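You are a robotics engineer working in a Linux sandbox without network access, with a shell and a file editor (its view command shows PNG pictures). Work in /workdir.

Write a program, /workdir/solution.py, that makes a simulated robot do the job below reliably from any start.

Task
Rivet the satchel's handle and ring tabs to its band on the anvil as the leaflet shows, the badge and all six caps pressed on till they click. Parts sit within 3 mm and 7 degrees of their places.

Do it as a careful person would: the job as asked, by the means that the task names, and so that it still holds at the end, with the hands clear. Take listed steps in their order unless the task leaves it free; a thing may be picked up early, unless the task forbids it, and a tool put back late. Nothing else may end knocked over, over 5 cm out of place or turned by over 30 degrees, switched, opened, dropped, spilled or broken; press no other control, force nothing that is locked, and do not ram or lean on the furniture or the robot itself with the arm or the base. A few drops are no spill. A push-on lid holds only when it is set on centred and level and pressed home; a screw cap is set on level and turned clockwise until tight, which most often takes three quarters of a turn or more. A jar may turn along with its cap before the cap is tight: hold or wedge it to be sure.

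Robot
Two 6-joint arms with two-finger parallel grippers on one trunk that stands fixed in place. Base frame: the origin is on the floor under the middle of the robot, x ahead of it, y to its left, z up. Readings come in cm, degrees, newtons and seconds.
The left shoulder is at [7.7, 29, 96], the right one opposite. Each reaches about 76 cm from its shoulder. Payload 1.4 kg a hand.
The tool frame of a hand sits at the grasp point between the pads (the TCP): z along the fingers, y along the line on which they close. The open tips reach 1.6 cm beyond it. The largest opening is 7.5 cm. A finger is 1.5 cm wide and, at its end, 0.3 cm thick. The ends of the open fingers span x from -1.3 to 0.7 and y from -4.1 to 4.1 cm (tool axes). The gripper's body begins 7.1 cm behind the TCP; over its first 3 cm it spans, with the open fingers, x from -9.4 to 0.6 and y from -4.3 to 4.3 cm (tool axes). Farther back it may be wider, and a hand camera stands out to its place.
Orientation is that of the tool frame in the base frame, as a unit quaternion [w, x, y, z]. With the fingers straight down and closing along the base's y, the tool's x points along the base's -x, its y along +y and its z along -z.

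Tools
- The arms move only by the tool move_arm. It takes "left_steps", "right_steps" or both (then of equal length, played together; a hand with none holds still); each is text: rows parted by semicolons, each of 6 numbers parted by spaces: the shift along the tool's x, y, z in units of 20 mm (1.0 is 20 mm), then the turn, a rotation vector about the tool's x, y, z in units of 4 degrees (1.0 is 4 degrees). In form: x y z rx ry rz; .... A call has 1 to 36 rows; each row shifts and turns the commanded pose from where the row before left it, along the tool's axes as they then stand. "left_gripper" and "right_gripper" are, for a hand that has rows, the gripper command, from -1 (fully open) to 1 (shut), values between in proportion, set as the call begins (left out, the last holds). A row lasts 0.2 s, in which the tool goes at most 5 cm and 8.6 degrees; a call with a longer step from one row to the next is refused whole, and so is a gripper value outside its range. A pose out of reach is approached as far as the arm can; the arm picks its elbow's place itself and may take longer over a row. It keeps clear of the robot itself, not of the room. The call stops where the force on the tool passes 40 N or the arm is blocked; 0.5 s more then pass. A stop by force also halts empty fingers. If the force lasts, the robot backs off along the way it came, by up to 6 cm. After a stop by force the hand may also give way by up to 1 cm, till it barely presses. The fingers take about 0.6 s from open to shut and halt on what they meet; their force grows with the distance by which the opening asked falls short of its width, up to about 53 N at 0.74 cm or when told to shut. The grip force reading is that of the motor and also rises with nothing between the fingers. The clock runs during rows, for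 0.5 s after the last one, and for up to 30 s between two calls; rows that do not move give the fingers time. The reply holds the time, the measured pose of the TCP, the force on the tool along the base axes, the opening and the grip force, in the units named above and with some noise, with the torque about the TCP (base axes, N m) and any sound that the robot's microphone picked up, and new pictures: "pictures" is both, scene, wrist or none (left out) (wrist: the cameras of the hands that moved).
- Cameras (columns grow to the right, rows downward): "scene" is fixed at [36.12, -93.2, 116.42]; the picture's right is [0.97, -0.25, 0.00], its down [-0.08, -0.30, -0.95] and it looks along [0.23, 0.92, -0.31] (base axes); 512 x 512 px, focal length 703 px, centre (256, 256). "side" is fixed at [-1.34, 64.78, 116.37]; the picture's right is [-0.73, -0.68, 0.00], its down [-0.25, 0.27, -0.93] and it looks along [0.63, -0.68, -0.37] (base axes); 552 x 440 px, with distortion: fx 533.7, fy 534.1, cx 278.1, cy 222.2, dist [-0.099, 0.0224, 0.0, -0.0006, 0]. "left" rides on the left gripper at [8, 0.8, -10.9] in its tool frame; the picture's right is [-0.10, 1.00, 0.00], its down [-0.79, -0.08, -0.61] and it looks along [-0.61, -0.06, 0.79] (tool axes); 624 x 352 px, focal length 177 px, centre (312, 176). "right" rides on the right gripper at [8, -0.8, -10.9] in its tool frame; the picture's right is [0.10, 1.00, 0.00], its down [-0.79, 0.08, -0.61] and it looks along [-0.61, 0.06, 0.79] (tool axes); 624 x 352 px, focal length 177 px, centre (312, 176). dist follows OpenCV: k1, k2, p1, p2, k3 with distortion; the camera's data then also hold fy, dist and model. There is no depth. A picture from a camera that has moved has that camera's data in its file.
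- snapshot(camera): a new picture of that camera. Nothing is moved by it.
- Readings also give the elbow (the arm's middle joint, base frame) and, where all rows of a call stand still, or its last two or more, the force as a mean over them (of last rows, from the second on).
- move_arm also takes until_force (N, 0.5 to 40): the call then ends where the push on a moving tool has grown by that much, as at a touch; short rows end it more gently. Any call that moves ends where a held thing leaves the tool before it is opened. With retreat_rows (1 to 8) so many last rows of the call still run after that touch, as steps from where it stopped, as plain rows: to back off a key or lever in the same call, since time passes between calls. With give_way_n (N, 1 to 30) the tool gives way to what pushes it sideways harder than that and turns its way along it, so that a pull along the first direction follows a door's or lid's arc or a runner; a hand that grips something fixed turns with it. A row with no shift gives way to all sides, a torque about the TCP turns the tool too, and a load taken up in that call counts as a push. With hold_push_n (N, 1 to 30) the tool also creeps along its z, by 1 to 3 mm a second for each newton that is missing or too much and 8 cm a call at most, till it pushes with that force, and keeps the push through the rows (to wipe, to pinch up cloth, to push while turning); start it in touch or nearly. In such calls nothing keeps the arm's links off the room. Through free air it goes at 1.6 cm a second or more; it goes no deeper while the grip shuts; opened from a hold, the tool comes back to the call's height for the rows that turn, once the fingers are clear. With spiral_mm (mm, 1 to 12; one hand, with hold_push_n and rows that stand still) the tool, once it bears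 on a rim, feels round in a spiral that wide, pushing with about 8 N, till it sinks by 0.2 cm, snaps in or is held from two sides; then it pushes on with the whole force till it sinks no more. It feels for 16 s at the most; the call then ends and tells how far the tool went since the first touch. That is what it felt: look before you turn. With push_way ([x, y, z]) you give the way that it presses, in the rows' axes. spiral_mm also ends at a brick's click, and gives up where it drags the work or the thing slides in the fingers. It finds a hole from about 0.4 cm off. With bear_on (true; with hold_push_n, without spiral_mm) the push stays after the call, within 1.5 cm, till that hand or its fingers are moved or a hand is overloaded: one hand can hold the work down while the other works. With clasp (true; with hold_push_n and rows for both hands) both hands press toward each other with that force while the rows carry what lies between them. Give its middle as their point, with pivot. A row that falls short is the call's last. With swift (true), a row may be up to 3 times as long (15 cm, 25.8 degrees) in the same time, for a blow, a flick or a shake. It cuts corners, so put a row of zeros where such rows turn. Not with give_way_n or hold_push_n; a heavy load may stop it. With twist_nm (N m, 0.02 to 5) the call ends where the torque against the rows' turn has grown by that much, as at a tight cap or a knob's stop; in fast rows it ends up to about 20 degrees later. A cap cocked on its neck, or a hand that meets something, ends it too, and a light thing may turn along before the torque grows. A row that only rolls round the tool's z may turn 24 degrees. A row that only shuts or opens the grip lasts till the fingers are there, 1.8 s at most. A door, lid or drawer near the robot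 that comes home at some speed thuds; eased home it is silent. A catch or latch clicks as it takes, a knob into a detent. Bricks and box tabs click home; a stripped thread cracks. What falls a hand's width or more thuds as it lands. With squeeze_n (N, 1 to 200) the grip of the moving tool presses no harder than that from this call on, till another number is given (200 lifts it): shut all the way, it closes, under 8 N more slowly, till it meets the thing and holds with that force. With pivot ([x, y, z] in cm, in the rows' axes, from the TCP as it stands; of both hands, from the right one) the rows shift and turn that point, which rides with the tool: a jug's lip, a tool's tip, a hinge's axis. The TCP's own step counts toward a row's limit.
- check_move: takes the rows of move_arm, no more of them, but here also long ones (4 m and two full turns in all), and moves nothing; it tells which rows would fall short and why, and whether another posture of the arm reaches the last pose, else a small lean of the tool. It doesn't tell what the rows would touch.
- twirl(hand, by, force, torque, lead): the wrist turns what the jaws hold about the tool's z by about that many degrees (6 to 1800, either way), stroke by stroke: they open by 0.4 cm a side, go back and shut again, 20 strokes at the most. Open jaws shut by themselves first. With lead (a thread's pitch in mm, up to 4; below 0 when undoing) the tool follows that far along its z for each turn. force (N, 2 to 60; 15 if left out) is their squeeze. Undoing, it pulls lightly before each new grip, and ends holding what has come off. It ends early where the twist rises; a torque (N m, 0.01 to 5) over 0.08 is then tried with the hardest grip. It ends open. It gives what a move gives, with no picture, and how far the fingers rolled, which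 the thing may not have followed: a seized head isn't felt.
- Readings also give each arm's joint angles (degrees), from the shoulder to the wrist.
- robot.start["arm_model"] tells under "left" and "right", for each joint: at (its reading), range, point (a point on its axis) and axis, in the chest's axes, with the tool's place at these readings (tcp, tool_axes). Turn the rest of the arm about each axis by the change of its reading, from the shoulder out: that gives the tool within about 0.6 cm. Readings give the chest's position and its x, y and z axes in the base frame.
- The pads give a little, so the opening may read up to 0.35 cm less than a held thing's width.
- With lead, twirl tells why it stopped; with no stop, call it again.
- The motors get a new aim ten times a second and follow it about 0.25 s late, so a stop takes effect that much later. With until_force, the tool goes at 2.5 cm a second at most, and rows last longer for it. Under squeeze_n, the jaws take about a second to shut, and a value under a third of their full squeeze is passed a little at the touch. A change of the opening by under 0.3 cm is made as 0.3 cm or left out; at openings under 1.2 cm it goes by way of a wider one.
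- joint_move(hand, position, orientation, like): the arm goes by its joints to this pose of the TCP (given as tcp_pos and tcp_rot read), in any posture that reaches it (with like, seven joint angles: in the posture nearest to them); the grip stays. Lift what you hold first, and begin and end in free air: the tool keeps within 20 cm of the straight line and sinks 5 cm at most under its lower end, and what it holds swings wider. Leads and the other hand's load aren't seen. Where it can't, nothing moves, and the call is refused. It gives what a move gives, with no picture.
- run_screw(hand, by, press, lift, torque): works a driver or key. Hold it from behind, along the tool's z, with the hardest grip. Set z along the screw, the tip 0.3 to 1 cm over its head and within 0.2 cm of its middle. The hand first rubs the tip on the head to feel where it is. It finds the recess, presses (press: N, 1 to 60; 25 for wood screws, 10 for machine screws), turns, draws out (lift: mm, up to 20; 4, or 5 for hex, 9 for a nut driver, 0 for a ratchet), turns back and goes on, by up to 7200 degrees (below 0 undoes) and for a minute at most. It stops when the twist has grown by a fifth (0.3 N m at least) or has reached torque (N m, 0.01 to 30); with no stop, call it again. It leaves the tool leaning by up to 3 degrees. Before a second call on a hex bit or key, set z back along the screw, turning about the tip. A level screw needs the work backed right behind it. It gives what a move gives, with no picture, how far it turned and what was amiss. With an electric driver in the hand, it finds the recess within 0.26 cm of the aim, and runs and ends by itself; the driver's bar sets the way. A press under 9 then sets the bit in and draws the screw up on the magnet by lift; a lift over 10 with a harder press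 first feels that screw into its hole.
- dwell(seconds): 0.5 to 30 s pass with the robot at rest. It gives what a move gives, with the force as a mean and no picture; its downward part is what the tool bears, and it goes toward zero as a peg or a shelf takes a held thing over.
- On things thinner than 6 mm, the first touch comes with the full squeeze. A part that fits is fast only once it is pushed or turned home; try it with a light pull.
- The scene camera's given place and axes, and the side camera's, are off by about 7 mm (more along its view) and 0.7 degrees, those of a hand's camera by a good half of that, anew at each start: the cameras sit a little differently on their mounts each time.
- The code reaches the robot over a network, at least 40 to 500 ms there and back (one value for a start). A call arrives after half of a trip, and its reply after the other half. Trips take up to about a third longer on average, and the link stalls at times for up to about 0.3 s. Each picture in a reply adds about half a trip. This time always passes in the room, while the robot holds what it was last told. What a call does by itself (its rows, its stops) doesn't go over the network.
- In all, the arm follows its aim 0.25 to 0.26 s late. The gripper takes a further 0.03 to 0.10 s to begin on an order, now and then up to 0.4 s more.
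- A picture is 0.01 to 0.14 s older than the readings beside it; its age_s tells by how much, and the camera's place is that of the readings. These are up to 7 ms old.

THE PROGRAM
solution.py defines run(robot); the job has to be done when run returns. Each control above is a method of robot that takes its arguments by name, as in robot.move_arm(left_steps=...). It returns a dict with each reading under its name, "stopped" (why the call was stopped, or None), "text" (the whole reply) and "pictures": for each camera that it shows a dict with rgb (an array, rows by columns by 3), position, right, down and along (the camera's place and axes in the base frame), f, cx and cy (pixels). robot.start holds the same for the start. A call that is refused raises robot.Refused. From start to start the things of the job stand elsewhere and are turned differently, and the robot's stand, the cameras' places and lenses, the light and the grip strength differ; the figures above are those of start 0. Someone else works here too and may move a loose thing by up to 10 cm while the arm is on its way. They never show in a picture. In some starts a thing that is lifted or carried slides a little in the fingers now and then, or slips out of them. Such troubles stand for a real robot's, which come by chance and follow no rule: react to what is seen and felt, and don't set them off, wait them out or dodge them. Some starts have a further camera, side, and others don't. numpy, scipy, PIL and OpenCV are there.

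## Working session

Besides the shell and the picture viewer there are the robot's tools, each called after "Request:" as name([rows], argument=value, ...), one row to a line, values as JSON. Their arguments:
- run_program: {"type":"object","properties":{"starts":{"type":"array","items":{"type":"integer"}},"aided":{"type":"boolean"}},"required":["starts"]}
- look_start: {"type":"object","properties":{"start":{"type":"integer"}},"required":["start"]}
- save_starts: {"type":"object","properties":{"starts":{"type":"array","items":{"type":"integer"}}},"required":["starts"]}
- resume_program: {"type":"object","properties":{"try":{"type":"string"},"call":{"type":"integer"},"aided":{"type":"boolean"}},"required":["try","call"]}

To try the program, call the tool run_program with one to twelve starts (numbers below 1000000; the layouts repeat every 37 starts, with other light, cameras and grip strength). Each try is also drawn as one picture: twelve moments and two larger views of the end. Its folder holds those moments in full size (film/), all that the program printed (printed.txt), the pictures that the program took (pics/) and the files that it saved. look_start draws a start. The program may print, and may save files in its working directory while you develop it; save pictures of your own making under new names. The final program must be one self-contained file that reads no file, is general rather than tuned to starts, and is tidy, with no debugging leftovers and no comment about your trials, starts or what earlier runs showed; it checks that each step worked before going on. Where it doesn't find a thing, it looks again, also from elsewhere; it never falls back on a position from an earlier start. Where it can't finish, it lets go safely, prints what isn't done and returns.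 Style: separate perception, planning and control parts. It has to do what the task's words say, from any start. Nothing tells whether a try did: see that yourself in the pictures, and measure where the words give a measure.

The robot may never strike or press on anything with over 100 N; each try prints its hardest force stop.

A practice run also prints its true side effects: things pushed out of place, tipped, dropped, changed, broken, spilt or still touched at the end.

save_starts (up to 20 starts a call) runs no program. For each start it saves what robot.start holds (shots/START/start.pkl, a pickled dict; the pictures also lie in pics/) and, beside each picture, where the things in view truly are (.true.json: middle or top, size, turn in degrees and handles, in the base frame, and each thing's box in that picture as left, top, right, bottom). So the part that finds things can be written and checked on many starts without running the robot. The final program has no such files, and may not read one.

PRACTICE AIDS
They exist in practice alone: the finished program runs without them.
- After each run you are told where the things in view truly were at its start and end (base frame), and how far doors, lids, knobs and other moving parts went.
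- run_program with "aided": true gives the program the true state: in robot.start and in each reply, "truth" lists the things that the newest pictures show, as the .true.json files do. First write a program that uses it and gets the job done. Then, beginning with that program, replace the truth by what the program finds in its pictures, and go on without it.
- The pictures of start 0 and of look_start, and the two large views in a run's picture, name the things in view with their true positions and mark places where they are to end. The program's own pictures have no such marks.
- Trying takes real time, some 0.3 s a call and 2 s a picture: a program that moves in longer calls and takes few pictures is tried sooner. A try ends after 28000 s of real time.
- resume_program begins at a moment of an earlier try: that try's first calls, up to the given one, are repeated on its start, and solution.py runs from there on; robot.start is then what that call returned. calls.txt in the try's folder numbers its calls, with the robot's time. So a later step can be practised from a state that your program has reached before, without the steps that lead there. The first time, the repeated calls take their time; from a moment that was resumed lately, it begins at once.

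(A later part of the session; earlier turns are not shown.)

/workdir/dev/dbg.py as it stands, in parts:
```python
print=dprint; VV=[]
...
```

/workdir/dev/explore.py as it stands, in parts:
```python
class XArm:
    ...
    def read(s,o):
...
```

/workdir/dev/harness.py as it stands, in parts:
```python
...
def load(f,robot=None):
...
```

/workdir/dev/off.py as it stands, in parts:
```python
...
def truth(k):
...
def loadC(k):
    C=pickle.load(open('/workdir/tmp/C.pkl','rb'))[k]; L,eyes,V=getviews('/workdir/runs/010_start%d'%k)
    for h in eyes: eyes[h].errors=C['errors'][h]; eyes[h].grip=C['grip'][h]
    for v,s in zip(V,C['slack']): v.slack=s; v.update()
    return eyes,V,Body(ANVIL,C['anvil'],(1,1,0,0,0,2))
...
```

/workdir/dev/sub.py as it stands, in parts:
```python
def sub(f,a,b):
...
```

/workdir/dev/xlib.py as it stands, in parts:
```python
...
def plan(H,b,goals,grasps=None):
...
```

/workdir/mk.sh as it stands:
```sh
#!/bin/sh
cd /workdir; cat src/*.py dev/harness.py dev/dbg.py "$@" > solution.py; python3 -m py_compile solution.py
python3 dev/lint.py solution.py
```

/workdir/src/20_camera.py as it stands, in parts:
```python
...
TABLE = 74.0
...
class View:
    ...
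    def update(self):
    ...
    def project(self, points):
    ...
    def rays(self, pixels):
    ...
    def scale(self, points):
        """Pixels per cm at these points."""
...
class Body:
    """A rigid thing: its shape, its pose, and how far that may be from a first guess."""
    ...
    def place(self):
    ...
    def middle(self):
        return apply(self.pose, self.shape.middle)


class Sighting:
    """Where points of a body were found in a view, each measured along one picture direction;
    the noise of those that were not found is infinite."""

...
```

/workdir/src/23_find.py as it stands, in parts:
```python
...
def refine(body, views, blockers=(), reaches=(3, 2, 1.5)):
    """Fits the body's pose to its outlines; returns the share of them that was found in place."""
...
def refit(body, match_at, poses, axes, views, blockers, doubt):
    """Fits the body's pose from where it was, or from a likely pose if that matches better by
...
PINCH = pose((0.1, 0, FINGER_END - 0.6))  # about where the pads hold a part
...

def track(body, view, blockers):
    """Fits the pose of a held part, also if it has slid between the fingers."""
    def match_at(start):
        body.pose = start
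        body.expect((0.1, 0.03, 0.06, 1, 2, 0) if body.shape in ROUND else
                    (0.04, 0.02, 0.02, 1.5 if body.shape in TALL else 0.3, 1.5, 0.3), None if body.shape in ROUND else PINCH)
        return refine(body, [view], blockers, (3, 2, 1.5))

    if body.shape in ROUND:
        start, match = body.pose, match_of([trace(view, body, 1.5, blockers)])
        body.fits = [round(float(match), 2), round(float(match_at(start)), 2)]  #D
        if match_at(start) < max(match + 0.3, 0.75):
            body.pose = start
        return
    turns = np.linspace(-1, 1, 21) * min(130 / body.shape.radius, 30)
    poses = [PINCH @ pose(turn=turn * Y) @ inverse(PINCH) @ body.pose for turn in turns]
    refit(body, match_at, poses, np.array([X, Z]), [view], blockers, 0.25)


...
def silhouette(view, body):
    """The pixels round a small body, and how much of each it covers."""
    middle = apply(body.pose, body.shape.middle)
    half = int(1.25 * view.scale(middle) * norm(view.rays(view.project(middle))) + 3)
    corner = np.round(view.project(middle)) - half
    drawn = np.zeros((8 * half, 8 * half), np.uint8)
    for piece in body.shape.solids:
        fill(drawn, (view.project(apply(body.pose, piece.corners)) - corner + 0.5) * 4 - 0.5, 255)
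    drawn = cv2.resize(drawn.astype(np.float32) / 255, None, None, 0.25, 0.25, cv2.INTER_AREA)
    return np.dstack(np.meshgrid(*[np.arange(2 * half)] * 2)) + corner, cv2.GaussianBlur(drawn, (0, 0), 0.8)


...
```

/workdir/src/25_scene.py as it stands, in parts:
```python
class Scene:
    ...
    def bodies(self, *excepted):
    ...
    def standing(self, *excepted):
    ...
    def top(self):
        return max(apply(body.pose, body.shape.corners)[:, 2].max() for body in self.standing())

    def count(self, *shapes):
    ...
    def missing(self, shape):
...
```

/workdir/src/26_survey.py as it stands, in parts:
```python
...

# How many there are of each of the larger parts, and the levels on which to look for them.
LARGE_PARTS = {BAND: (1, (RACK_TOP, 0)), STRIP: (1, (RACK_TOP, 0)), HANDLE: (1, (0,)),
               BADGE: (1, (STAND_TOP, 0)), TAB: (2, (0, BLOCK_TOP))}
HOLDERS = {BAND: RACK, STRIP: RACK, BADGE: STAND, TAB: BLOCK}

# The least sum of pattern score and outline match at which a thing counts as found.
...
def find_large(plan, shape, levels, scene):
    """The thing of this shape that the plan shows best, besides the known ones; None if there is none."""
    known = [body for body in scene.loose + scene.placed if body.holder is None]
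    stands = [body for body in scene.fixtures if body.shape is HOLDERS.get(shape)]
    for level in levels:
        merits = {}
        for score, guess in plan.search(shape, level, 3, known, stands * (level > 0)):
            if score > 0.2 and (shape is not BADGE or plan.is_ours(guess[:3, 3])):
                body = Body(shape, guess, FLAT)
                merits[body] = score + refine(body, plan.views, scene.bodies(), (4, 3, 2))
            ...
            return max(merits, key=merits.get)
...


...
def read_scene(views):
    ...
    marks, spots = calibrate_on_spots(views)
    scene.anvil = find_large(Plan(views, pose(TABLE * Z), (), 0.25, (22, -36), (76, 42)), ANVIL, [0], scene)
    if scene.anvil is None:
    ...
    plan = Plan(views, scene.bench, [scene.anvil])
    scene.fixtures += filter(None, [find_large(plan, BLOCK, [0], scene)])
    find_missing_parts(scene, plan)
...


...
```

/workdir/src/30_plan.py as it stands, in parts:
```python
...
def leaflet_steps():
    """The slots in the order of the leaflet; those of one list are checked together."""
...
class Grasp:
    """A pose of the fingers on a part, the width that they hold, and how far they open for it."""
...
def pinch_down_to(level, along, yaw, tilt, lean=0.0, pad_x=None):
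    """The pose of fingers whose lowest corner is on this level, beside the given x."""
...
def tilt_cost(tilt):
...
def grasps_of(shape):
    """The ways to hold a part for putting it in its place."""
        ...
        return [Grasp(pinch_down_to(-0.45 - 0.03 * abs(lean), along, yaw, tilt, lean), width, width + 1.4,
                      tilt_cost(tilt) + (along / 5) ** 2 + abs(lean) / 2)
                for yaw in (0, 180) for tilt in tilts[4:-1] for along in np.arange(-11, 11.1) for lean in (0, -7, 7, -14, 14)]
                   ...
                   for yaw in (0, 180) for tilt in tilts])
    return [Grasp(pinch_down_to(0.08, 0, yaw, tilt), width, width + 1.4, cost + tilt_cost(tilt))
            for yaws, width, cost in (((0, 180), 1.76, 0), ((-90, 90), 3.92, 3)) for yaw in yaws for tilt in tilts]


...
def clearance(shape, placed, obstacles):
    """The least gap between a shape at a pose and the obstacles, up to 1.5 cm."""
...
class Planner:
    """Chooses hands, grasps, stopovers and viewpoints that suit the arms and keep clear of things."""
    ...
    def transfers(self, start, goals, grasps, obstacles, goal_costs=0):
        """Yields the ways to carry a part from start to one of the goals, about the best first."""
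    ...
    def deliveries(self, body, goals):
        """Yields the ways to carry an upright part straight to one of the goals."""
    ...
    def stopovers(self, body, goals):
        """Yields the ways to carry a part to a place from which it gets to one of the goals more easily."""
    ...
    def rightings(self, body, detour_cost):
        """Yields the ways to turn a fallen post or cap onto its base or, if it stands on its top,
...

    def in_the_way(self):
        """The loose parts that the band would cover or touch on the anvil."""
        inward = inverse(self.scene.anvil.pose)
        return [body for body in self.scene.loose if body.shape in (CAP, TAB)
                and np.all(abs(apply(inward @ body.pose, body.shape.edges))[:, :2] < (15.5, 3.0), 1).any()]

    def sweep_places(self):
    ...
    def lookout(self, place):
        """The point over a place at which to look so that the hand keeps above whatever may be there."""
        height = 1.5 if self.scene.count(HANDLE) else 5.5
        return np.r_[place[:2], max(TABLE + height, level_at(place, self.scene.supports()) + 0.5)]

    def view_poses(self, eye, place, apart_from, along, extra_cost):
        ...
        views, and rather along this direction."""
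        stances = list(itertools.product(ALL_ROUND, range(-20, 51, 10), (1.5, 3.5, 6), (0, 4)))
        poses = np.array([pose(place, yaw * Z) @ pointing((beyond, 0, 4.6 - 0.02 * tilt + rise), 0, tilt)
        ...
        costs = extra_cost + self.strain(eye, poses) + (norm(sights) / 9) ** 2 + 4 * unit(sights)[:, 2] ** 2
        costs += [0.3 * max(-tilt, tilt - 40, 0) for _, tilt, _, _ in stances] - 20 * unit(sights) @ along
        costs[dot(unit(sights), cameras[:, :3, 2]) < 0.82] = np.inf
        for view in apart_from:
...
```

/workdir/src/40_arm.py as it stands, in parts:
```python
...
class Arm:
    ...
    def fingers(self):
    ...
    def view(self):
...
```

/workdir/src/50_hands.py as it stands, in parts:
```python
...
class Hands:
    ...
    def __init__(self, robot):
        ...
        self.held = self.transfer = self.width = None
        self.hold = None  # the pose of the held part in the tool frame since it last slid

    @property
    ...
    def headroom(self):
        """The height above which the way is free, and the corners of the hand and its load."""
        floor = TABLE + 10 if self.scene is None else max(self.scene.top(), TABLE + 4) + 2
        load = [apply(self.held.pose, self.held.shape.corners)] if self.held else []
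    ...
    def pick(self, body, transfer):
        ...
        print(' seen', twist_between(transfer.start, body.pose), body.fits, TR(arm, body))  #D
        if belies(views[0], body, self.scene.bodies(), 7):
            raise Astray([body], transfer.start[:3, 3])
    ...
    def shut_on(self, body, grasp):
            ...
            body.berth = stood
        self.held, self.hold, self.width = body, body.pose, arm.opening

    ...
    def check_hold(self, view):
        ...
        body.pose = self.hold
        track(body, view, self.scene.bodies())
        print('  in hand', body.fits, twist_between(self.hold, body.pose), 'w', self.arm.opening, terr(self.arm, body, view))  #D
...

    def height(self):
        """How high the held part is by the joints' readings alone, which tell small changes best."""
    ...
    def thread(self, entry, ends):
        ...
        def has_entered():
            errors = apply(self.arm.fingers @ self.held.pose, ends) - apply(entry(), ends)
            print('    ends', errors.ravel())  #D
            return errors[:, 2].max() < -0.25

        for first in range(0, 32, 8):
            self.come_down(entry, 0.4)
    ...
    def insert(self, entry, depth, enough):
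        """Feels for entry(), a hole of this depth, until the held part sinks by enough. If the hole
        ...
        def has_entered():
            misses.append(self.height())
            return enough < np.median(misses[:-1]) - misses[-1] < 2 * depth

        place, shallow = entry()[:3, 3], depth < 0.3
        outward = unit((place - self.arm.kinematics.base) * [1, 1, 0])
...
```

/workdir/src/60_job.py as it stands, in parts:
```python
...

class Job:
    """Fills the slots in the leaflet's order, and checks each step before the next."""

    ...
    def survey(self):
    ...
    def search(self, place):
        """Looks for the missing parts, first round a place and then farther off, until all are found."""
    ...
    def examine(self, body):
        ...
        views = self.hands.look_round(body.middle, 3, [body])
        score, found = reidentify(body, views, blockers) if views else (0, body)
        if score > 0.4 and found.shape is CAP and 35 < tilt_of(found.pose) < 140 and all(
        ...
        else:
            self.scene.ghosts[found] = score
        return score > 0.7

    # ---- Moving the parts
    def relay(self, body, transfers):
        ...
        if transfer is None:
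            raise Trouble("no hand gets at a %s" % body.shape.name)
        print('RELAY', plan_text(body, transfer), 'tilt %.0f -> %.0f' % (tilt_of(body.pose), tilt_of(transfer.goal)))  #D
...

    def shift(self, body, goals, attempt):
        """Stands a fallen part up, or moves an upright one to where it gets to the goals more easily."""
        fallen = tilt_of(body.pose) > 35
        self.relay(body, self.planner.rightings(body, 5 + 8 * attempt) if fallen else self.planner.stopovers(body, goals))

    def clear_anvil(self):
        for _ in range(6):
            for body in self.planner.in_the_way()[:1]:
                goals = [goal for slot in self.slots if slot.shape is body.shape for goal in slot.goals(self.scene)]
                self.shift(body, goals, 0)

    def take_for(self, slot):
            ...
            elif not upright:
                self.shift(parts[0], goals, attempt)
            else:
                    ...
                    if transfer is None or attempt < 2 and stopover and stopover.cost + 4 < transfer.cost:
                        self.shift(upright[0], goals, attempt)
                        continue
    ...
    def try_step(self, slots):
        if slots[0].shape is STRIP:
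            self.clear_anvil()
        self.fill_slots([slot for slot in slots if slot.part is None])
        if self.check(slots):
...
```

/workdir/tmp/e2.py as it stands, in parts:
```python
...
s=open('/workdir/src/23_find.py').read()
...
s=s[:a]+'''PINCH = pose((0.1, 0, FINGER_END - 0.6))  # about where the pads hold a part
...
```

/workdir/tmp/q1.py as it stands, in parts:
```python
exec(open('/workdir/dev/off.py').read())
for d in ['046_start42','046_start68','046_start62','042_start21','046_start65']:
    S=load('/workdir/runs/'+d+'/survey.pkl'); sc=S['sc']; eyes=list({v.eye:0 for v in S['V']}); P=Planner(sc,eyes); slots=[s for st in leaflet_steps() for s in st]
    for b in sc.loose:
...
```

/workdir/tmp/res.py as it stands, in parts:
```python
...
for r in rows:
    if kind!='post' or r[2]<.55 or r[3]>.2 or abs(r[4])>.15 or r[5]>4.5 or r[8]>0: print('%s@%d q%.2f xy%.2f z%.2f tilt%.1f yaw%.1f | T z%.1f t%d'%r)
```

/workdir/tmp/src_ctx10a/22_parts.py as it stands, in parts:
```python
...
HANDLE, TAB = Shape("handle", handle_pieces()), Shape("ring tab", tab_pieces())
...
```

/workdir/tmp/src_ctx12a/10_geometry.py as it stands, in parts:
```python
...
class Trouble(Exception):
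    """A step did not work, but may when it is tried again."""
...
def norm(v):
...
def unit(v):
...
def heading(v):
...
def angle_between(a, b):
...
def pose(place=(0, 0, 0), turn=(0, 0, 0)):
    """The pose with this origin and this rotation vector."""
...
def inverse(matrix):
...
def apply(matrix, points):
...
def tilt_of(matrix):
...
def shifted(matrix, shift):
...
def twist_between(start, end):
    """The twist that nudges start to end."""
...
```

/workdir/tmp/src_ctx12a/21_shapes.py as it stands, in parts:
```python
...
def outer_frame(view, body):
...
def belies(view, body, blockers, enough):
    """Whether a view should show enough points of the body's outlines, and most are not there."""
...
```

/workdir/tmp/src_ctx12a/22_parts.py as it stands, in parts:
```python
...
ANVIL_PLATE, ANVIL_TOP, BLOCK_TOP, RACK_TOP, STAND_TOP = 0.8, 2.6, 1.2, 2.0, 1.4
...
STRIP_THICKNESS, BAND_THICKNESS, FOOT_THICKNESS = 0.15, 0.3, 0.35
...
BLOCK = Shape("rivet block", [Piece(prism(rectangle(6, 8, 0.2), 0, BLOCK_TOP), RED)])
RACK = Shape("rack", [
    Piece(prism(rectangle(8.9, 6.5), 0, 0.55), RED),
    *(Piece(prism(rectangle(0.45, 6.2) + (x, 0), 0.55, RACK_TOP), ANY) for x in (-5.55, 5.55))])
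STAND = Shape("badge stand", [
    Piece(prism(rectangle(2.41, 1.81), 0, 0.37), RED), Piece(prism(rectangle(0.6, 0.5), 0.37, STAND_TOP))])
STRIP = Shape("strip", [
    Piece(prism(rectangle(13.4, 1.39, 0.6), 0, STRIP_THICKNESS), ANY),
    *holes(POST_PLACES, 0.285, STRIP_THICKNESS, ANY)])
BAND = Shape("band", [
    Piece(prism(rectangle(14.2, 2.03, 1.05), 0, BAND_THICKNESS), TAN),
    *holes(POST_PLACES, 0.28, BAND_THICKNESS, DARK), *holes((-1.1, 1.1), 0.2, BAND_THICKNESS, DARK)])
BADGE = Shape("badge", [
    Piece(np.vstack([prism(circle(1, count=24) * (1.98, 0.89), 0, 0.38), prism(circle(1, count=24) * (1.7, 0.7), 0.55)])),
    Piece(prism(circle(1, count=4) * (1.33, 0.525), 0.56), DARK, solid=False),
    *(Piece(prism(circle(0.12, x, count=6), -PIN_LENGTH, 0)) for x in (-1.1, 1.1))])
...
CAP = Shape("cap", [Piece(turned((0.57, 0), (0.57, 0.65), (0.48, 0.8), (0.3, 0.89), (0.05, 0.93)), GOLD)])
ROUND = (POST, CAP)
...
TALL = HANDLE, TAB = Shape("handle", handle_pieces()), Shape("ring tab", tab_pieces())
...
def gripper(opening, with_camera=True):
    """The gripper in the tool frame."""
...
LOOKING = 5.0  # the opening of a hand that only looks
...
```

```bash
cd /workdir && cp -r src /workdir/tmp/src_046 && cat > tmp/e47.py <<'EOF'
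import sys; sys.path.insert(0,'/workdir/dev')
from sub import sub
# A badge
sub('30','''    return [Grasp(pinch_down_to(0.08, 0, yaw, tilt), width, width + 1.4, cost + tilt_cost(tilt))
            for yaws, width, cost in (((0, 180), 1.76, 0), ((-90, 90), 3.92, 3)) for yaw in yaws for tilt in tilts]''',
'''    return [Grasp(pinch_down_to(0.27, 0, yaw, tilt, 0, np.interp(tilt, (-15, 15), (-0.37, 0.55))),
                  width, width + 1.4, cost + tilt_cost(tilt))
            for yaws, width, cost in (((0, 180), 1.76, 0), ((-90, 90), 3.92, 3)) for yaw in yaws for tilt in tilts]''')
sub('50','''            misses.append(self.height())
            return enough < np.median(misses[:-1]) - misses[-1] < 2 * depth
''','''            misses.append(self.height())
            aside = norm((self.seen_pose() - entry())[:2, 3]) if self.held.shape is BADGE else 0
            return enough < np.median(misses[:-1]) - misses[-1] < 2 * depth and aside < 0.13
''')
sub('50','''    def height(self):''','''    def seen_pose(self):
        """The pose of the held part in the latest picture."""
        return outer_frame(self.watch.views[-1], self.held)

    def height(self):''')
sub('26','''# How many there are of each of the larger parts, and the levels on which to look for them.
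LARGE_PARTS = {BAND: (1, (RACK_TOP, 0)), STRIP: (1, (RACK_TOP, 0)), HANDLE: (1, (0,)),
               BADGE: (1, (STAND_TOP, 0)), TAB: (2, (0, BLOCK_TOP))}
HOLDERS = {BAND: RACK, STRIP: RACK, BADGE: STAND, TAB: BLOCK}
''','''# How many there are of each of the larger parts, and the levels on which to look for them,
# each with the thing that can hold a part there.
ON_TABLE, ON_BLOCK, ON_BAND = (0, None), (BLOCK_TOP, BLOCK), (ANVIL_TOP + STRIP_THICKNESS + BAND_THICKNESS, BAND)
LARGE_PARTS = {BAND: (1, [(RACK_TOP, RACK), ON_TABLE, ON_BLOCK]), STRIP: (1, [(RACK_TOP, RACK), ON_TABLE, ON_BLOCK]),
               HANDLE: (1, [ON_TABLE]), BADGE: (1, [(STAND_TOP, STAND), ON_TABLE, (ON_BAND[0] + 0.15, BAND)]),
               TAB: (2, [ON_TABLE, ON_BLOCK, ON_BAND])}
''')
sub('26','''    known = [body for body in scene.loose + scene.placed if body.holder is None]
    stands = [body for body in scene.fixtures if body.shape is HOLDERS.get(shape)]
    for level in levels:
        merits = {}
        for score, guess in plan.search(shape, level, 3, known, stands * (level > 0)):
''','''    for level, holder in levels:
        stands = [body for body in scene.fixtures + scene.placed if body.shape is holder]
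        if holder in (BLOCK, BAND) and not stands:
            continue
        known = [body for body in scene.standing(*scene.fixtures) if body.top > TABLE + level + 0.1]
        merits = {}
        for score, guess in plan.search(shape, level, 3, known, stands):
''')
sub('26','ANVIL, [0], scene)','ANVIL, [ON_TABLE], scene)')
sub('26','BLOCK, [0], scene)','BLOCK, [ON_TABLE], scene)')
sub('20','''        return apply(self.pose, self.shape.middle)
''','''        return apply(self.pose, self.shape.middle)

    @property
    def top(self):
        return apply(self.pose, self.shape.outermost)[:, 2].max()
''')
sub('25','''        return max(apply(body.pose, body.shape.corners)[:, 2].max() for body in self.standing())
''','''        """The height that nothing on the table reaches, also if a large part has gone astray."""
        return max(TABLE + (8 if self.lacks_tall() else 4), *(body.top for body in self.standing()))

    def lacks_tall(self):
        return any(self.missing(shape) for shape in (HANDLE, STRIP, BAND))
''')
sub('50','max(self.scene.top(), TABLE + 4) + 2','self.scene.top() + 2')
sub('30','height = 1.5 if self.scene.count(HANDLE) else 5.5','height = 5.5 if self.scene.lacks_tall() else 1.5')
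# B far views
sub('30','range(-20, 51, 10), (1.5, 3.5, 6), (0, 4)))','range(-20, 51, 10), (-6, -2, 1.5, 3.5, 6), (0, 4)))')
sub('30','''        costs += [0.3 * max(-tilt, tilt - 40, 0) for _, tilt, _, _ in stances] - 20 * unit(sights) @ along
''','''        costs += [0.3 * max(-tilt, tilt - 40, 0) + max(-beyond, 0) for _, tilt, beyond, _ in stances]
        costs -= 20 * unit(sights) @ along
''')
sub('60','if views else (0, body)','if views else (min(body.certainty, 1), body)')
sub('60','''        else:
            self.scene.ghosts[found] = score
''','''        else:
            self.scene.ghosts.update({body: 0, found: score})
''')
# D tracking
sub('23','''def track(body, view, blockers):
    """Fits the pose of a held part, also if it has slid between the fingers."""
    def match_at(start):''','''def track(body, view, blockers, first):
    """Fits the pose of a held part, also if it has turned between the fingers; it cannot have slid
    far from its first pose without dropping."""
    def slide():
        return apply(body.pose @ inverse(first), PINCH[:3, 3]) - PINCH[:3, 3]

    def match_at(start):''')
sub('23','''        return refine(body, [view], blockers, (3, 2, 1.5))

    if body.shape in ROUND:
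        start, match''','''        return refine(body, [view], blockers, (3, 2, 1.5)) - 0.3 * max(norm(slide()) - 0.3, 0)

    if body.shape in ROUND:
        start, match''')
sub('23','''@ inverse(PINCH) @ body.pose for turn in turns]
    refit(body, match_at, poses, np.array([X, Z]), [view], blockers, 0.25)''','''@ inverse(PINCH) @ shifted(body.pose, -slide()) for turn in turns]
    refit(body, match_at, poses, 0.6 * np.array([X, Z]), [view], blockers, 0.25)''')
sub('23','half = int(1.25 * view.scale(middle) * norm(view.rays(view.project(middle))) + 3)','half = int(min(1.25 * view.scale(middle) * norm(view.rays(view.project(middle))) + 3, 60))')
sub('50','''        self.hold = None  # the pose of the held part in the tool frame since it last slid
''','''        self.first_hold = self.hold = None  # the held part's pose in the tool frame: at first, and since it last slid
''')
sub('50','self.held, self.hold, self.width = body, body.pose, arm.opening','self.held, self.first_hold, self.hold, self.width = body, body.pose, body.pose, arm.opening')
sub('50','track(body, view, self.scene.bodies())','track(body, view, self.scene.bodies(), self.first_hold)')
sub('50','''            print('    ends', errors.ravel())  #D
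''','''            print('    ends', errors.ravel())  #D
            if ends.any() and norm(twist_between(self.first_hold, self.hold)[3:]) > 12:
                raise Trouble("the %s has turned between the fingers" % self.held.shape.name)
''')
sub('50','if belies(views[0], body, self.scene.bodies(), 7):','if belies(views[0], body, self.scene.bodies(), 7 if body.shape.radius < 5 else -1):')
sub('30','tilt_cost(tilt) + (along / 5) ** 2 + abs(lean) / 2)','tilt_cost(tilt) + max(tilt - 30, 0) / 5 + (along / 5) ** 2 + abs(lean) / 2)')
EOF
python3 tmp/e47.py && cat dev/sub.py && grep -n "belies" src/*.py
```

```text
def sub(f,a,b):
    f='/workdir/src/'+[x for x in __import__('os').listdir('/workdir/src') if x.startswith(f)][0]
    s=open(f).read(); assert s.count(a)==1,(f,a,s.count(a)); open(f,'w').write(s.replace(a,b))
src/21_shapes.py:133:def belies(view, body, blockers, enough):
src/21_shapes.py:136:    print('  belies', len(sighting.points), '%.2f' % match_of([sighting]))  #D
src/50_hands.py:112:        if belies(views[0], body, self.scene.bodies(), 7 if body.shape.radius < 5 else -1):
src/50_hands.py:147:        if not 0.75 * grasp.width - 0.1 < arm.opening < grasp.width + 0.3 or belies(view, body, self.scene.bodies(), 40):
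```

```bash
cd /workdir && cat > tmp/e47b.py <<'EOF'
import sys; sys.path.insert(0,'/workdir/dev')
from sub import sub
sub('26','''ON_TABLE, ON_BLOCK, ON_BAND = (0, None), (BLOCK_TOP, BLOCK), (ANVIL_TOP + STRIP_THICKNESS + BAND_THICKNESS, BAND)
LARGE_PARTS = {BAND: (1, [(RACK_TOP, RACK), ON_TABLE, ON_BLOCK]), STRIP: (1, [(RACK_TOP, RACK), ON_TABLE, ON_BLOCK]),
               HANDLE: (1, [ON_TABLE]), BADGE: (1, [(STAND_TOP, STAND), ON_TABLE, (ON_BAND[0] + 0.15, BAND)]),
               TAB: (2, [ON_TABLE, ON_BLOCK, ON_BAND])}
''','''ON_TABLE, ON_BLOCK, ON_RACK = (0, None), (BLOCK_TOP, BLOCK), (RACK_TOP, RACK)
LARGE_PARTS = {BAND: (1, [ON_RACK, ON_TABLE, ON_BLOCK]), STRIP: (1, [ON_RACK, ON_TABLE, ON_BLOCK]),
               HANDLE: (1, [ON_TABLE]), BADGE: (1, [(STAND_TOP, STAND), ON_TABLE, (ANVIL_TOP + 0.6, BAND)]),
               TAB: (2, [ON_TABLE, ON_BLOCK])}
''')
sub('30','''    def in_the_way(self):
        """The loose parts that the band would cover or touch on the anvil."""
        inward = inverse(self.scene.anvil.pose)
        return [body for body in self.scene.loose if body.shape in (CAP, TAB)
                and np.all(abs(apply(inward @ body.pose, body.shape.edges))[:, :2] < (15.5, 3.0), 1).any()]
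''','''    def access(self, body, obstacles):
        """The cost of taking an upright part up and setting it down again among these obstacles."""
        return next((transfer.cost for transfer in self.transfers(body.pose, [body.pose], grasps_of(body.shape), obstacles)),
                    np.inf)

    def needs_moving(self, body, finished):
        """Whether a tab or cap lies where the bodies of the finished work would cover it or wall it
        in, or has fallen and so needs room all round."""
        spots = abs(apply(inverse(self.scene.anvil.pose) @ body.pose, body.shape.edges))[:, :2]
        if np.all(spots < (15.5, 3.0), 1).any() or tilt_of(body.pose) > 35:
            return True
        fixtures = self.scene.fixtures
        return body.shape is CAP and self.access(body, fixtures + finished) > max(self.access(body, fixtures) + 6, 12)
''')
sub('60','''class Job:
''','''class Unreachable(Trouble):
    """No hand gets at a part."""


class Job:
''')
sub('60','raise Trouble("no hand gets at a %s" % body.shape.name)','raise Unreachable("no hand gets at a %s" % body.shape.name)')
sub('60','''    def shift(self, body, goals, attempt):
        """Stands a fallen part up, or moves an upright one to where it gets to the goals more easily."""
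        fallen = tilt_of(body.pose) > 35
''','''    def shift(self, body, attempt=0):
        """Stands a fallen part up, or moves an upright one to where it gets to its slots more easily."""
        goals = [goal for slot in self.slots if slot.shape is body.shape and not slot.done for goal in slot.goals(self.scene)]
        fallen = tilt_of(body.pose) > 35
''')
sub('60','''    def clear_anvil(self):
        for _ in range(6):
            for body in self.planner.in_the_way()[:1]:
                goals = [goal for slot in self.slots if slot.shape is body.shape for goal in slot.goals(self.scene)]
                self.shift(body, goals, 0)
''','''    def free(self, body, attempt):
        """Shifts a part or, if no hand gets at it, the nearest other one that may be in the way."""
        others = sorted((other for other in self.scene.loose if other.shape in (*ROUND, *TALL)),
                        key=lambda other: clearance(gripper(LOOKING), pose(body.place), [other]))
        for each in [body, *(other for other in others if other is not body)][:4]:
            with contextlib.suppress(Unreachable):
                return self.shift(each, attempt)
        raise Trouble("no hand gets at a %s" % body.shape.name)

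    def make_way(self):
        """Moves the tabs and caps that would be hard to get at later, as far as that can be done now."""
        finished = [Body(slot.shape, slot.goals(self.scene)[0]) for slot in self.slots if slot.shape in (BAND, *TALL)]
        passed = []
        for _ in range(24):
            body = next((body for body in self.scene.loose if body.shape in (TAB, CAP) and body not in passed), None)
            if body is None:
                return
            passed.append(body)
            if self.planner.needs_moving(body, finished):
                with contextlib.suppress(Unreachable):
                    self.shift(body)
''')
sub('60','self.shift(parts[0], goals, attempt)','self.free(parts[0], attempt)')
sub('60','self.shift(upright[0], goals, attempt)','self.free(upright[0], attempt)')
sub('60','''        if slots[0].shape is STRIP:
            self.clear_anvil()
''','''        if slots is self.steps[0] or slots[0].shape in (STRIP, HANDLE):
            self.make_way()
''')
EOF
python3 tmp/e47b.py
```

```text
(no output)
```

```bash
cd /workdir && python3 - <<'EOF'
import sys; sys.path.insert(0,'/workdir/dev')
from sub import sub
sub('60','''        others = sorted((other for other in self.scene.loose if other.shape in (*ROUND, *TALL)),
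                        key=lambda other: clearance(gripper(LOOKING), pose(body.place), [other]))
        for each in [body, *(other for other in others if other is not body)][:4]:
''','''        others = [other for other in self.scene.loose if other.shape in (*ROUND, *TALL) and other is not body]
        others.sort(key=lambda other: norm(apply(other.pose, other.shape.edges) - body.place).min())
        for each in [body, *others[:3]]:
''')
EOF
./mk.sh && cat > tmp/plan2.py <<'EOF'
exec(open('/workdir/dev/off.py').read())
import sys,time
from multiprocessing import Pool
def one(d):
    try: S=load(d+'/survey.pkl')
    except Exception as e: return d+' '+repr(e)[:50]
    sc=S['sc']; eyes=list({v.eye:0 for v in S['V']}); P=Planner(sc,eyes); slots=[s for st in leaflet_steps() for s in st]; o=[]
    fin=[Body(slot.shape, slot.goals(sc)[0]) for slot in slots if slot.shape in (BAND, *TALL)]
    t0=time.time()
    for b in sc.loose:
        goals=[g for s in slots if s.shape is b.shape for g in s.goals(sc)]
        if b.shape in (CAP,TAB):
            if P.needs_moving(b,fin):
                t=next(P.rightings(b,5) if tilt_of(b.pose)>35 else P.stopovers(b,goals),None)
                o.append('MOVE %s(%.0f,%.0f t%d) %s'%(b.shape.name,*b.place[:2],tilt_of(b.pose),t and round(t.cost)))
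            elif b.shape is CAP:
                a,c=P.access(b,sc.fixtures),P.access(b,sc.fixtures+fin)
                if c>8: o.append('cap(%.0f,%.0f) %.0f/%.0f'%(*b.place[:2],a,c))
        if b.shape in (STRIP,BAND,BADGE):
            t=next(P.deliveries(b,goals),None); o.append('%s %s'%(b.shape.name,t and '%.1f t%d'%(t.cost,angle_between((t.goal@t.grasp.fingers)[:3,2],-Z))))
    return d.split('_')[1]+': '+'; '.join(o)+' | %.0fs'%(time.time()-t0)
with Pool(2) as p:
    for l in p.imap(one,[d for a in sys.argv[1:] for d in sorted(glob.glob('/workdir/runs/'+a))]): print(l)
EOF
time python3 tmp/plan2.py '042_*' '045_*' '046_*'
```

```text
start0: band 1.5 t29; strip 2.0 t29; badge 1.6 t39; cap(47,2) inf/inf; MOVE cap(47,7 t90) 12 | 8s
start1: band 0.0 t4; strip 0.5 t4; badge 0.0 t4; MOVE cap(36,-4 t89) 2; MOVE cap(25,1 t90) 6 | 2s
start16: band 0.2 t4; strip 0.6 t4; badge 0.0 t5; MOVE cap(39,9 t0) 1; cap(18,-6) 9/9; MOVE cap(35,1 t0) 6 | 10s
start2: band 0.0 t5; strip 0.5 t5; badge 0.0 t5; MOVE cap(27,-19 t90) 1 | 6s
start21: band 3.1 t35; strip 4.2 t29; badge None; cap(67,-12) 9/9 | 6s
start25: band None; strip None | 0s
start3: band 0.0 t4; strip 0.5 t4; badge 0.0 t4; MOVE cap(44,-1 t0) 2 | 10s
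start31: band 3.3 t29; strip 3.8 t29; badge 2.9 t44; MOVE cap(51,8 t179) 4; MOVE cap(48,-10 t179) 5 | 22s
start4: band 1.2 t29; strip 1.7 t29; badge 0.2 t15 | 1s
start5: band 6.5 t30; strip 6.7 t30; badge 4.2 t35 | 1s
start8: band 0.0 t4; strip 0.5 t4; badge 0.0 t4; MOVE cap(44,21 t0) 2; MOVE cap(25,9 t90) 2; MOVE cap(30,-8 t89) 9; MOVE cap(46,6 t179) 6 | 33s
start9: band 0.0 t10; strip 0.5 t10; badge 0.0 t10 | 3s
start10: band 0.4 t19; strip 1.0 t19; badge 0.0 t5 | 6s
start13: band 0.1 t0; strip 0.5 t4; badge 0.1 t14 | 5s
start15: band 0.0 t5; strip 0.5 t5; badge 0.0 t10; MOVE cap(52,1 t179) 5; MOVE cap(50,-7 t0) 1 | 18s
start3: band 0.0 t5; strip 0.5 t5; badge 0.0 t5; MOVE cap(44,-2 t0) 2 | 10s
start6: band 0.0 t5; strip 0.5 t5; badge 0.1 t4; MOVE cap(25,-18 t89) 2 | 7s
start9: band 0.0 t9; strip 0.5 t9; badge 0.0 t9 | 4s
start37: band 1.5 t29; strip 2.0 t29; badge 1.5 t40; MOVE cap(48,7 t90) 3 | 7s
start39: band 0.0 t4; strip 0.5 t4; badge 0.0 t4 | 6s
start42: band 6.5 t30; strip 6.8 t30; badge 4.2 t35; MOVE cap(65,-6 t179) 4 | 1s
start45: band 0.0 t5; strip 0.5 t5; badge 0.0 t5; MOVE cap(47,6 t179) 5; MOVE cap(45,21 t0) 2; cap(54,14) inf/inf | 31s
start48: band 0.2 t14; strip 0.7 t14; badge 0.2 t14 | 1s
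start62: band None; strip None; badge 1.1 t34 | 0s
start65: band 3.2 t29; strip 3.7 t29; badge 1.3 t35 | 1s
start68: band 3.4 t30; strip 3.9 t30; badge 3.0 t45; MOVE cap(51,8 t179) 1 | 15s
real	1m57.395s
user	3m38.725s
sys	0m1.078s
```

```bash
cd /workdir && grep -E "STOCK|EXAMINED|ANVIL|TROUBLE" runs/046_start45/dev.txt | cut -c1-420 | head -24; python3 - <<'EOF'
exec(open('/workdir/dev/off.py').read())
S=load('/workdir/runs/046_start45/survey.pkl'); sc=S['sc']
for b in sc.fixtures+sc.loose: print(b.shape.name,b.place.round(2),round(tilt_of(b.pose)),round(heading(b.pose[:3,0])))
print([(t['name'],t['centre'],t['tilt']) for t in truth(8) if 'cap' in t['name'] or 'block' in t['name']])
EOF
```

```text
EXAMINED cap [46.5  6.2 74.9] t179 1.05 -> cap [46.6  6.1 75. ] t179 1.01 3 T [47.2, 5.7, 74.5] y103 t180 call 66
EXAMINED cap [44.5 21.1 74.7] t0 0.99 -> cap [44.5 21.  74.7] t0 0.95 3 T [45.3, 20.4, 75.3] y-103 t0 call 72
EXAMINED cap [25.3  9.4 74. ] t0 0.98 -> cap [25.3  9.3 74. ] t0 0.99 3 T [26.1, 9.0, 74.5] y-162 t0 call 78
EXAMINED cap [29.4 -8.4 75.3] t0 0.98 -> cap [29.5 -8.4 75.3] t0 0.97 3 T [26.1, 9.0, 74.5] y-162 t0 call 85
EXAMINED cap [ 53.1 -15.   73.9] t0 0.98 -> cap [ 53.  -15.1  74. ] t0 0.98 3 T [53.5, -15.4, 74.5] y-5 t0 call 92
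EXAMINED cap [53.7 14.  73.9] t0 0.95 -> cap [53.7 14.1 73.9] t0 0.99 3 T [54.4, 13.4, 74.5] y153 t0 call 100
EXAMINED post [40.4 -1.1 74. ] t0 0.72 -> post [40.3 -1.1 74. ] t0 0.76 3 T [41.0, -1.5, 74.8] y-51 t0 call 107
ANVIL [41.75 14.53 74.  ] 90.5 call 107 cpu 48 mem ['181060', '167968']
STOCK band(42.2,36.8,76.0) strip(40.1,43.2,76.0) handle(52.7,-1.4,74.0) badge(31.4,11.6,75.4) ring tab(30.9,26.0,74.0) ring tab(30.5,19.0,74.0) post(28.2,3.2,74.0) post(24.1,18.7,74.0) post(39.7,3.5,74.8) post(25.0,23.2,74.0) post(32.2,-17.6,74.0) cap(46.6,6.1,75.0 t179) cap(44.5,21.0,74.7) cap(25.3,9.4,74.0) cap(29.5,-8.4,75.3) cap(53.1,-15.0,74.0) cap(53.7,14.0,73.9) post(40.4,-1.0,74.0)
ANVIL [41.75 14.53 74.  ] 90.5 call 107 cpu 48 mem ['181060', '167968']
STOCK band(42.2,36.8,76.0) strip(40.1,43.2,76.0) handle(52.7,-1.4,74.0) badge(31.4,11.6,75.4) ring tab(30.9,26.0,74.0) ring tab(30.5,19.0,74.0) post(28.2,3.2,74.0) post(24.1,18.7,74.0) post(39.7,3.5,74.8) post(25.0,23.2,74.0) post(32.2,-17.6,74.0) cap(46.6,6.1,75.0 t179) cap(44.5,21.0,74.7) cap(25.3,9.4,74.0) cap(29.5,-8.4,75.3) cap(53.1,-15.0,74.0) cap(53.7,14.0,73.9) post(40.4,-1.0,74.0)
TROUBLE the post does not go into its place call 258
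EXAMINED post [40.4 -1.3 74.1] t0 9.00 -> post [40.4 -1.  74. ] t0 0.92 3 T [41.1, -1.4, 74.8] y-44 t0 call 275
TROUBLE the post does not go into its place call 364
EXAMINED post [39.5  3.3 74.8] t0 0.91 -> post [39.9  3.3 74.8] t0 0.75 3 T [40.6, 2.9, 75.6] y11 t0 call 382
EXAMINED cap [31.8  2.3 74. ] t0 9.00 -> cap [31.9  2.3 74. ] t0 0.99 3 T [32.7, 1.9, 74.5] y-119 t0 call 453
TROUBLE no hand gets at a cap call 715
TROUBLE no hand gets at a cap call 716
TROUBLE no hand gets at a cap call 717
TROUBLE no hand gets at a cap call 718
TROUBLE no hand gets at a cap call 719
TROUBLE no hand gets at a cap call 720
TROUBLE no hand gets at a cap call 721
anvil [41.75 14.53 74.  ] 0 90
rivet block [37.25 -9.57 74.  ] 0 91
rack [41.23 39.86 74.  ] 0 18
badge stand [31.4  11.65 74.  ] 0 123
band [42.22 36.79 76.  ] 0 18
strip [40.13 43.22 76.  ] 0 18
handle [52.72 -1.35 74.  ] 0 107
badge [31.41 11.65 75.4 ] 0 123
ring tab [30.87 26.04 74.  ] 0 101
ring tab [30.54 19.03 74.  ] 0 -43
post [28.24  3.18 74.  ] 0 0
post [24.1  18.74 74.  ] 0 0
post [39.67  3.53 74.82] 0 0
post [24.97 23.15 73.99] 0 0
post [ 32.2  -17.63  74.  ] 0 0
cap [46.57  6.12 74.98] 180 180
cap [44.52 21.03 74.73] 0 0
cap [25.27  9.36 73.98] 0 0
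cap [29.47 -8.38 75.27] 0 0
cap [ 53.09 -14.96  73.96] 0 0
cap [53.71 13.99 73.91] 0 0
post [40.36 -1.04 73.96] 0 0
[('rivet cap', [53.5, -15.4, 74.5], 0), ('rivet cap', [45.3, 20.4, 75.3], 0), ('rivet cap', [47.2, 5.7, 74.5], 180), ('rivet cap', [54.4, 13.3, 74.5], 0), ('rivet cap', [26.1, 9.0, 74.5], 0)]
```

```bash
cd /workdir && python3 - <<'EOF'
import sys; sys.path.insert(0,'/workdir/dev')
from sub import sub
sub('30','(0, 6), (0.06, 0.45))','(0, 6), (-0.15, 0.45))')
sub('30','''        return [Grasp(pinch_down_to(-0.45 - 0.03 * abs(lean), along, yaw, tilt, lean), width, width + 1.4,
                      tilt_cost(tilt) + max(tilt - 30, 0) / 5 + (along / 5) ** 2 + abs(lean) / 2)
                for yaw in (0, 180) for tilt in tilts[4:-1] for along in np.arange(-11, 11.1) for lean in (0, -7, 7, -14, 14)]
''','''        overhanging = [(-0.45 - 0.03 * abs(lean), lean, abs(lean) / 2) for lean in (0, -7, 7, -14, 14)]
        return [Grasp(pinch_down_to(level, along, yaw, tilt, lean), width, width + 1.4,
                      cost + tilt_cost(tilt) + max(tilt - 30, 0) / 5 + (along / 5) ** 2)
                for yaw in (0, 180) for tilt in tilts[4:-1] for along in np.arange(-11, 11.1)
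                for level, lean, cost in [*overhanging, (0.0, 0, 25)]]
''')
EOF
grep -n "PLAN\|RELAY" runs/046_start62/dev.txt | cut -c1-200 | head -30; grep -h "PLAN badge\|RELAY badge" runs/04[2-6]*/dev.txt | cut -c1-170 | sort -u -k7,7 | head -40
```

```text
24:PLAN post at 12.1 cm from  post [51.1  1.9 74. ]->[66.2  5.2 76.4] left cost 3.3 tilt 45->45 az -60->-15 at [ 0.1 -0.2  1.2]
56:PLAN post at 12.1 cm from  post [51.3  1.6 74. ]->[66.2  5.2 76.4] left cost 3.3 tilt 45->45 az -60->-15 at [ 0.1 -0.2  1.2]
71:PLAN post at 9.6 cm from t post [ 48.7 -22.8  74. ]->[64.4  3.5 76.4] right cost 5.3 tilt 50->50 az 60->30 at [0.1 0.2 1.3]
91:PLAN post at 7.5 cm from t post [ 44.3 -25.2  74. ]->[62.9  2.  76.4] right cost 3.1 tilt 45->45 az 75->30 at [0.1 0.2 1.2]
121:PLAN post at 7.5 cm from t post [62.9  2.2 76.5]->[62.9  2.  76.4] left cost 5.5 tilt 41->50 az -30->-30 at [0.2 0.1 1.3]
152:PLAN post at -12.1 cm from post [ 55.1 -25.   73.9]->[ 49.  -11.8  76.4] right cost 0.1 tilt 15->15 az 0->-45 at [0.3 0.  0.9]
189:PLAN post at -9.6 cm from  post [64.8 -2.6 74. ]->[ 50.7 -10.   76.4] right cost 5.7 tilt 45->45 az 45->-0 at [0.2 0.2 1.2]
207:PLAN post at -7.5 cm from  post [ 71.2 -10.1  74. ]->[52.2 -8.5 76.4] right cost 6.0 tilt 50->50 az 15->90 at [0.2 0.1 1.3]
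226:RELAY strip [71.5 24.2 76. ]->[ 36.1 -16.6  75.2] left cost 7.7 tilt 45->45 az -44->-120 at [-7.8  0.   0. ] tilt 0 -> 0
235:PLAN strip at 0.0 cm from  strip [ 36.1 -16.8  75.2]->[57.6 -3.3 76.6] right cost 5.4 tilt 15->15 az 60->45 at [ 8.7  0.  -0.3]
254:RELAY band [66.8 19.4 76. ]->[ 33.3 -13.8  75.2] left cost 7.3 tilt 30->30 az -44->-120 at [-7.7  0.  -0.1] tilt 0 -> 0
263:PLAN band at 0.0 cm from t band [ 33.3 -13.8  75.2]->[57.6 -3.3 76.8] right cost 6.0 tilt 10->10 az 60->45 at [ 8.7  0.  -0.3]
284:PLAN badge at 0.0 cm from  badge [48.4 -2.4 75.4]->[57.6 -3.3 77.2] right cost 3.5 tilt 35->35 az 39->45 at [0.3 0.  0.5]
305:PLAN badge at 0.0 cm from  badge [33.   2.7 74. ]->[57.6 -3.3 77.2] right cost 3.5 tilt 35->35 az 143->45 at [-0.3  0.   0.5]
340:PLAN badge at 0.0 cm from  badge [29.5 -3.2 74. ]->[57.6 -3.3 77.2] right cost 3.7 tilt 35->35 az 142->45 at [-0.3  0.   0.5]
398:PLAN badge at 0.0 cm from  badge [29.6 -3.2 74. ]->[57.6 -3.3 77.2] right cost 3.6 tilt 35->35 az 141->45 at [-0.3  0.   0.5]
434:PLAN badge at 0.0 cm from  badge [29.6 -3.2 74. ]->[57.6 -3.3 77.2] right cost 3.5 tilt 35->35 az 134->45 at [-0.3  0.   0.5]
471:PLAN badge at 0.0 cm from  badge [29.3 -3.5 74. ]->[57.6 -3.3 77.2] right cost 3.5 tilt 35->35 az 133->45 at [-0.3  0.   0.5]
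507:PLAN badge at 0.0 cm from  badge [29.2 -3.5 74. ]->[57.6 -3.3 77.2] right cost 3.5 tilt 35->35 az 135->45 at [-0.3  0.   0.5]
PLAN badge at 0.0 cm from  badge [29.5  2.1 75.5]->[36.8  3.6 77.2] left cost 2.4 tilt 5->5 az -79->-90 at [-0.3  0.   0.1]
RELAY badge [17.3 -6.2 74. ]->[ 26.5 -12.   74.3] right cost 13.6 tilt 30->30 az 0->-45 at [0.  0.  0.3] tilt 0 -> 0
```

```bash
cd /workdir && ./mk.sh
```

```text
(no output)
```

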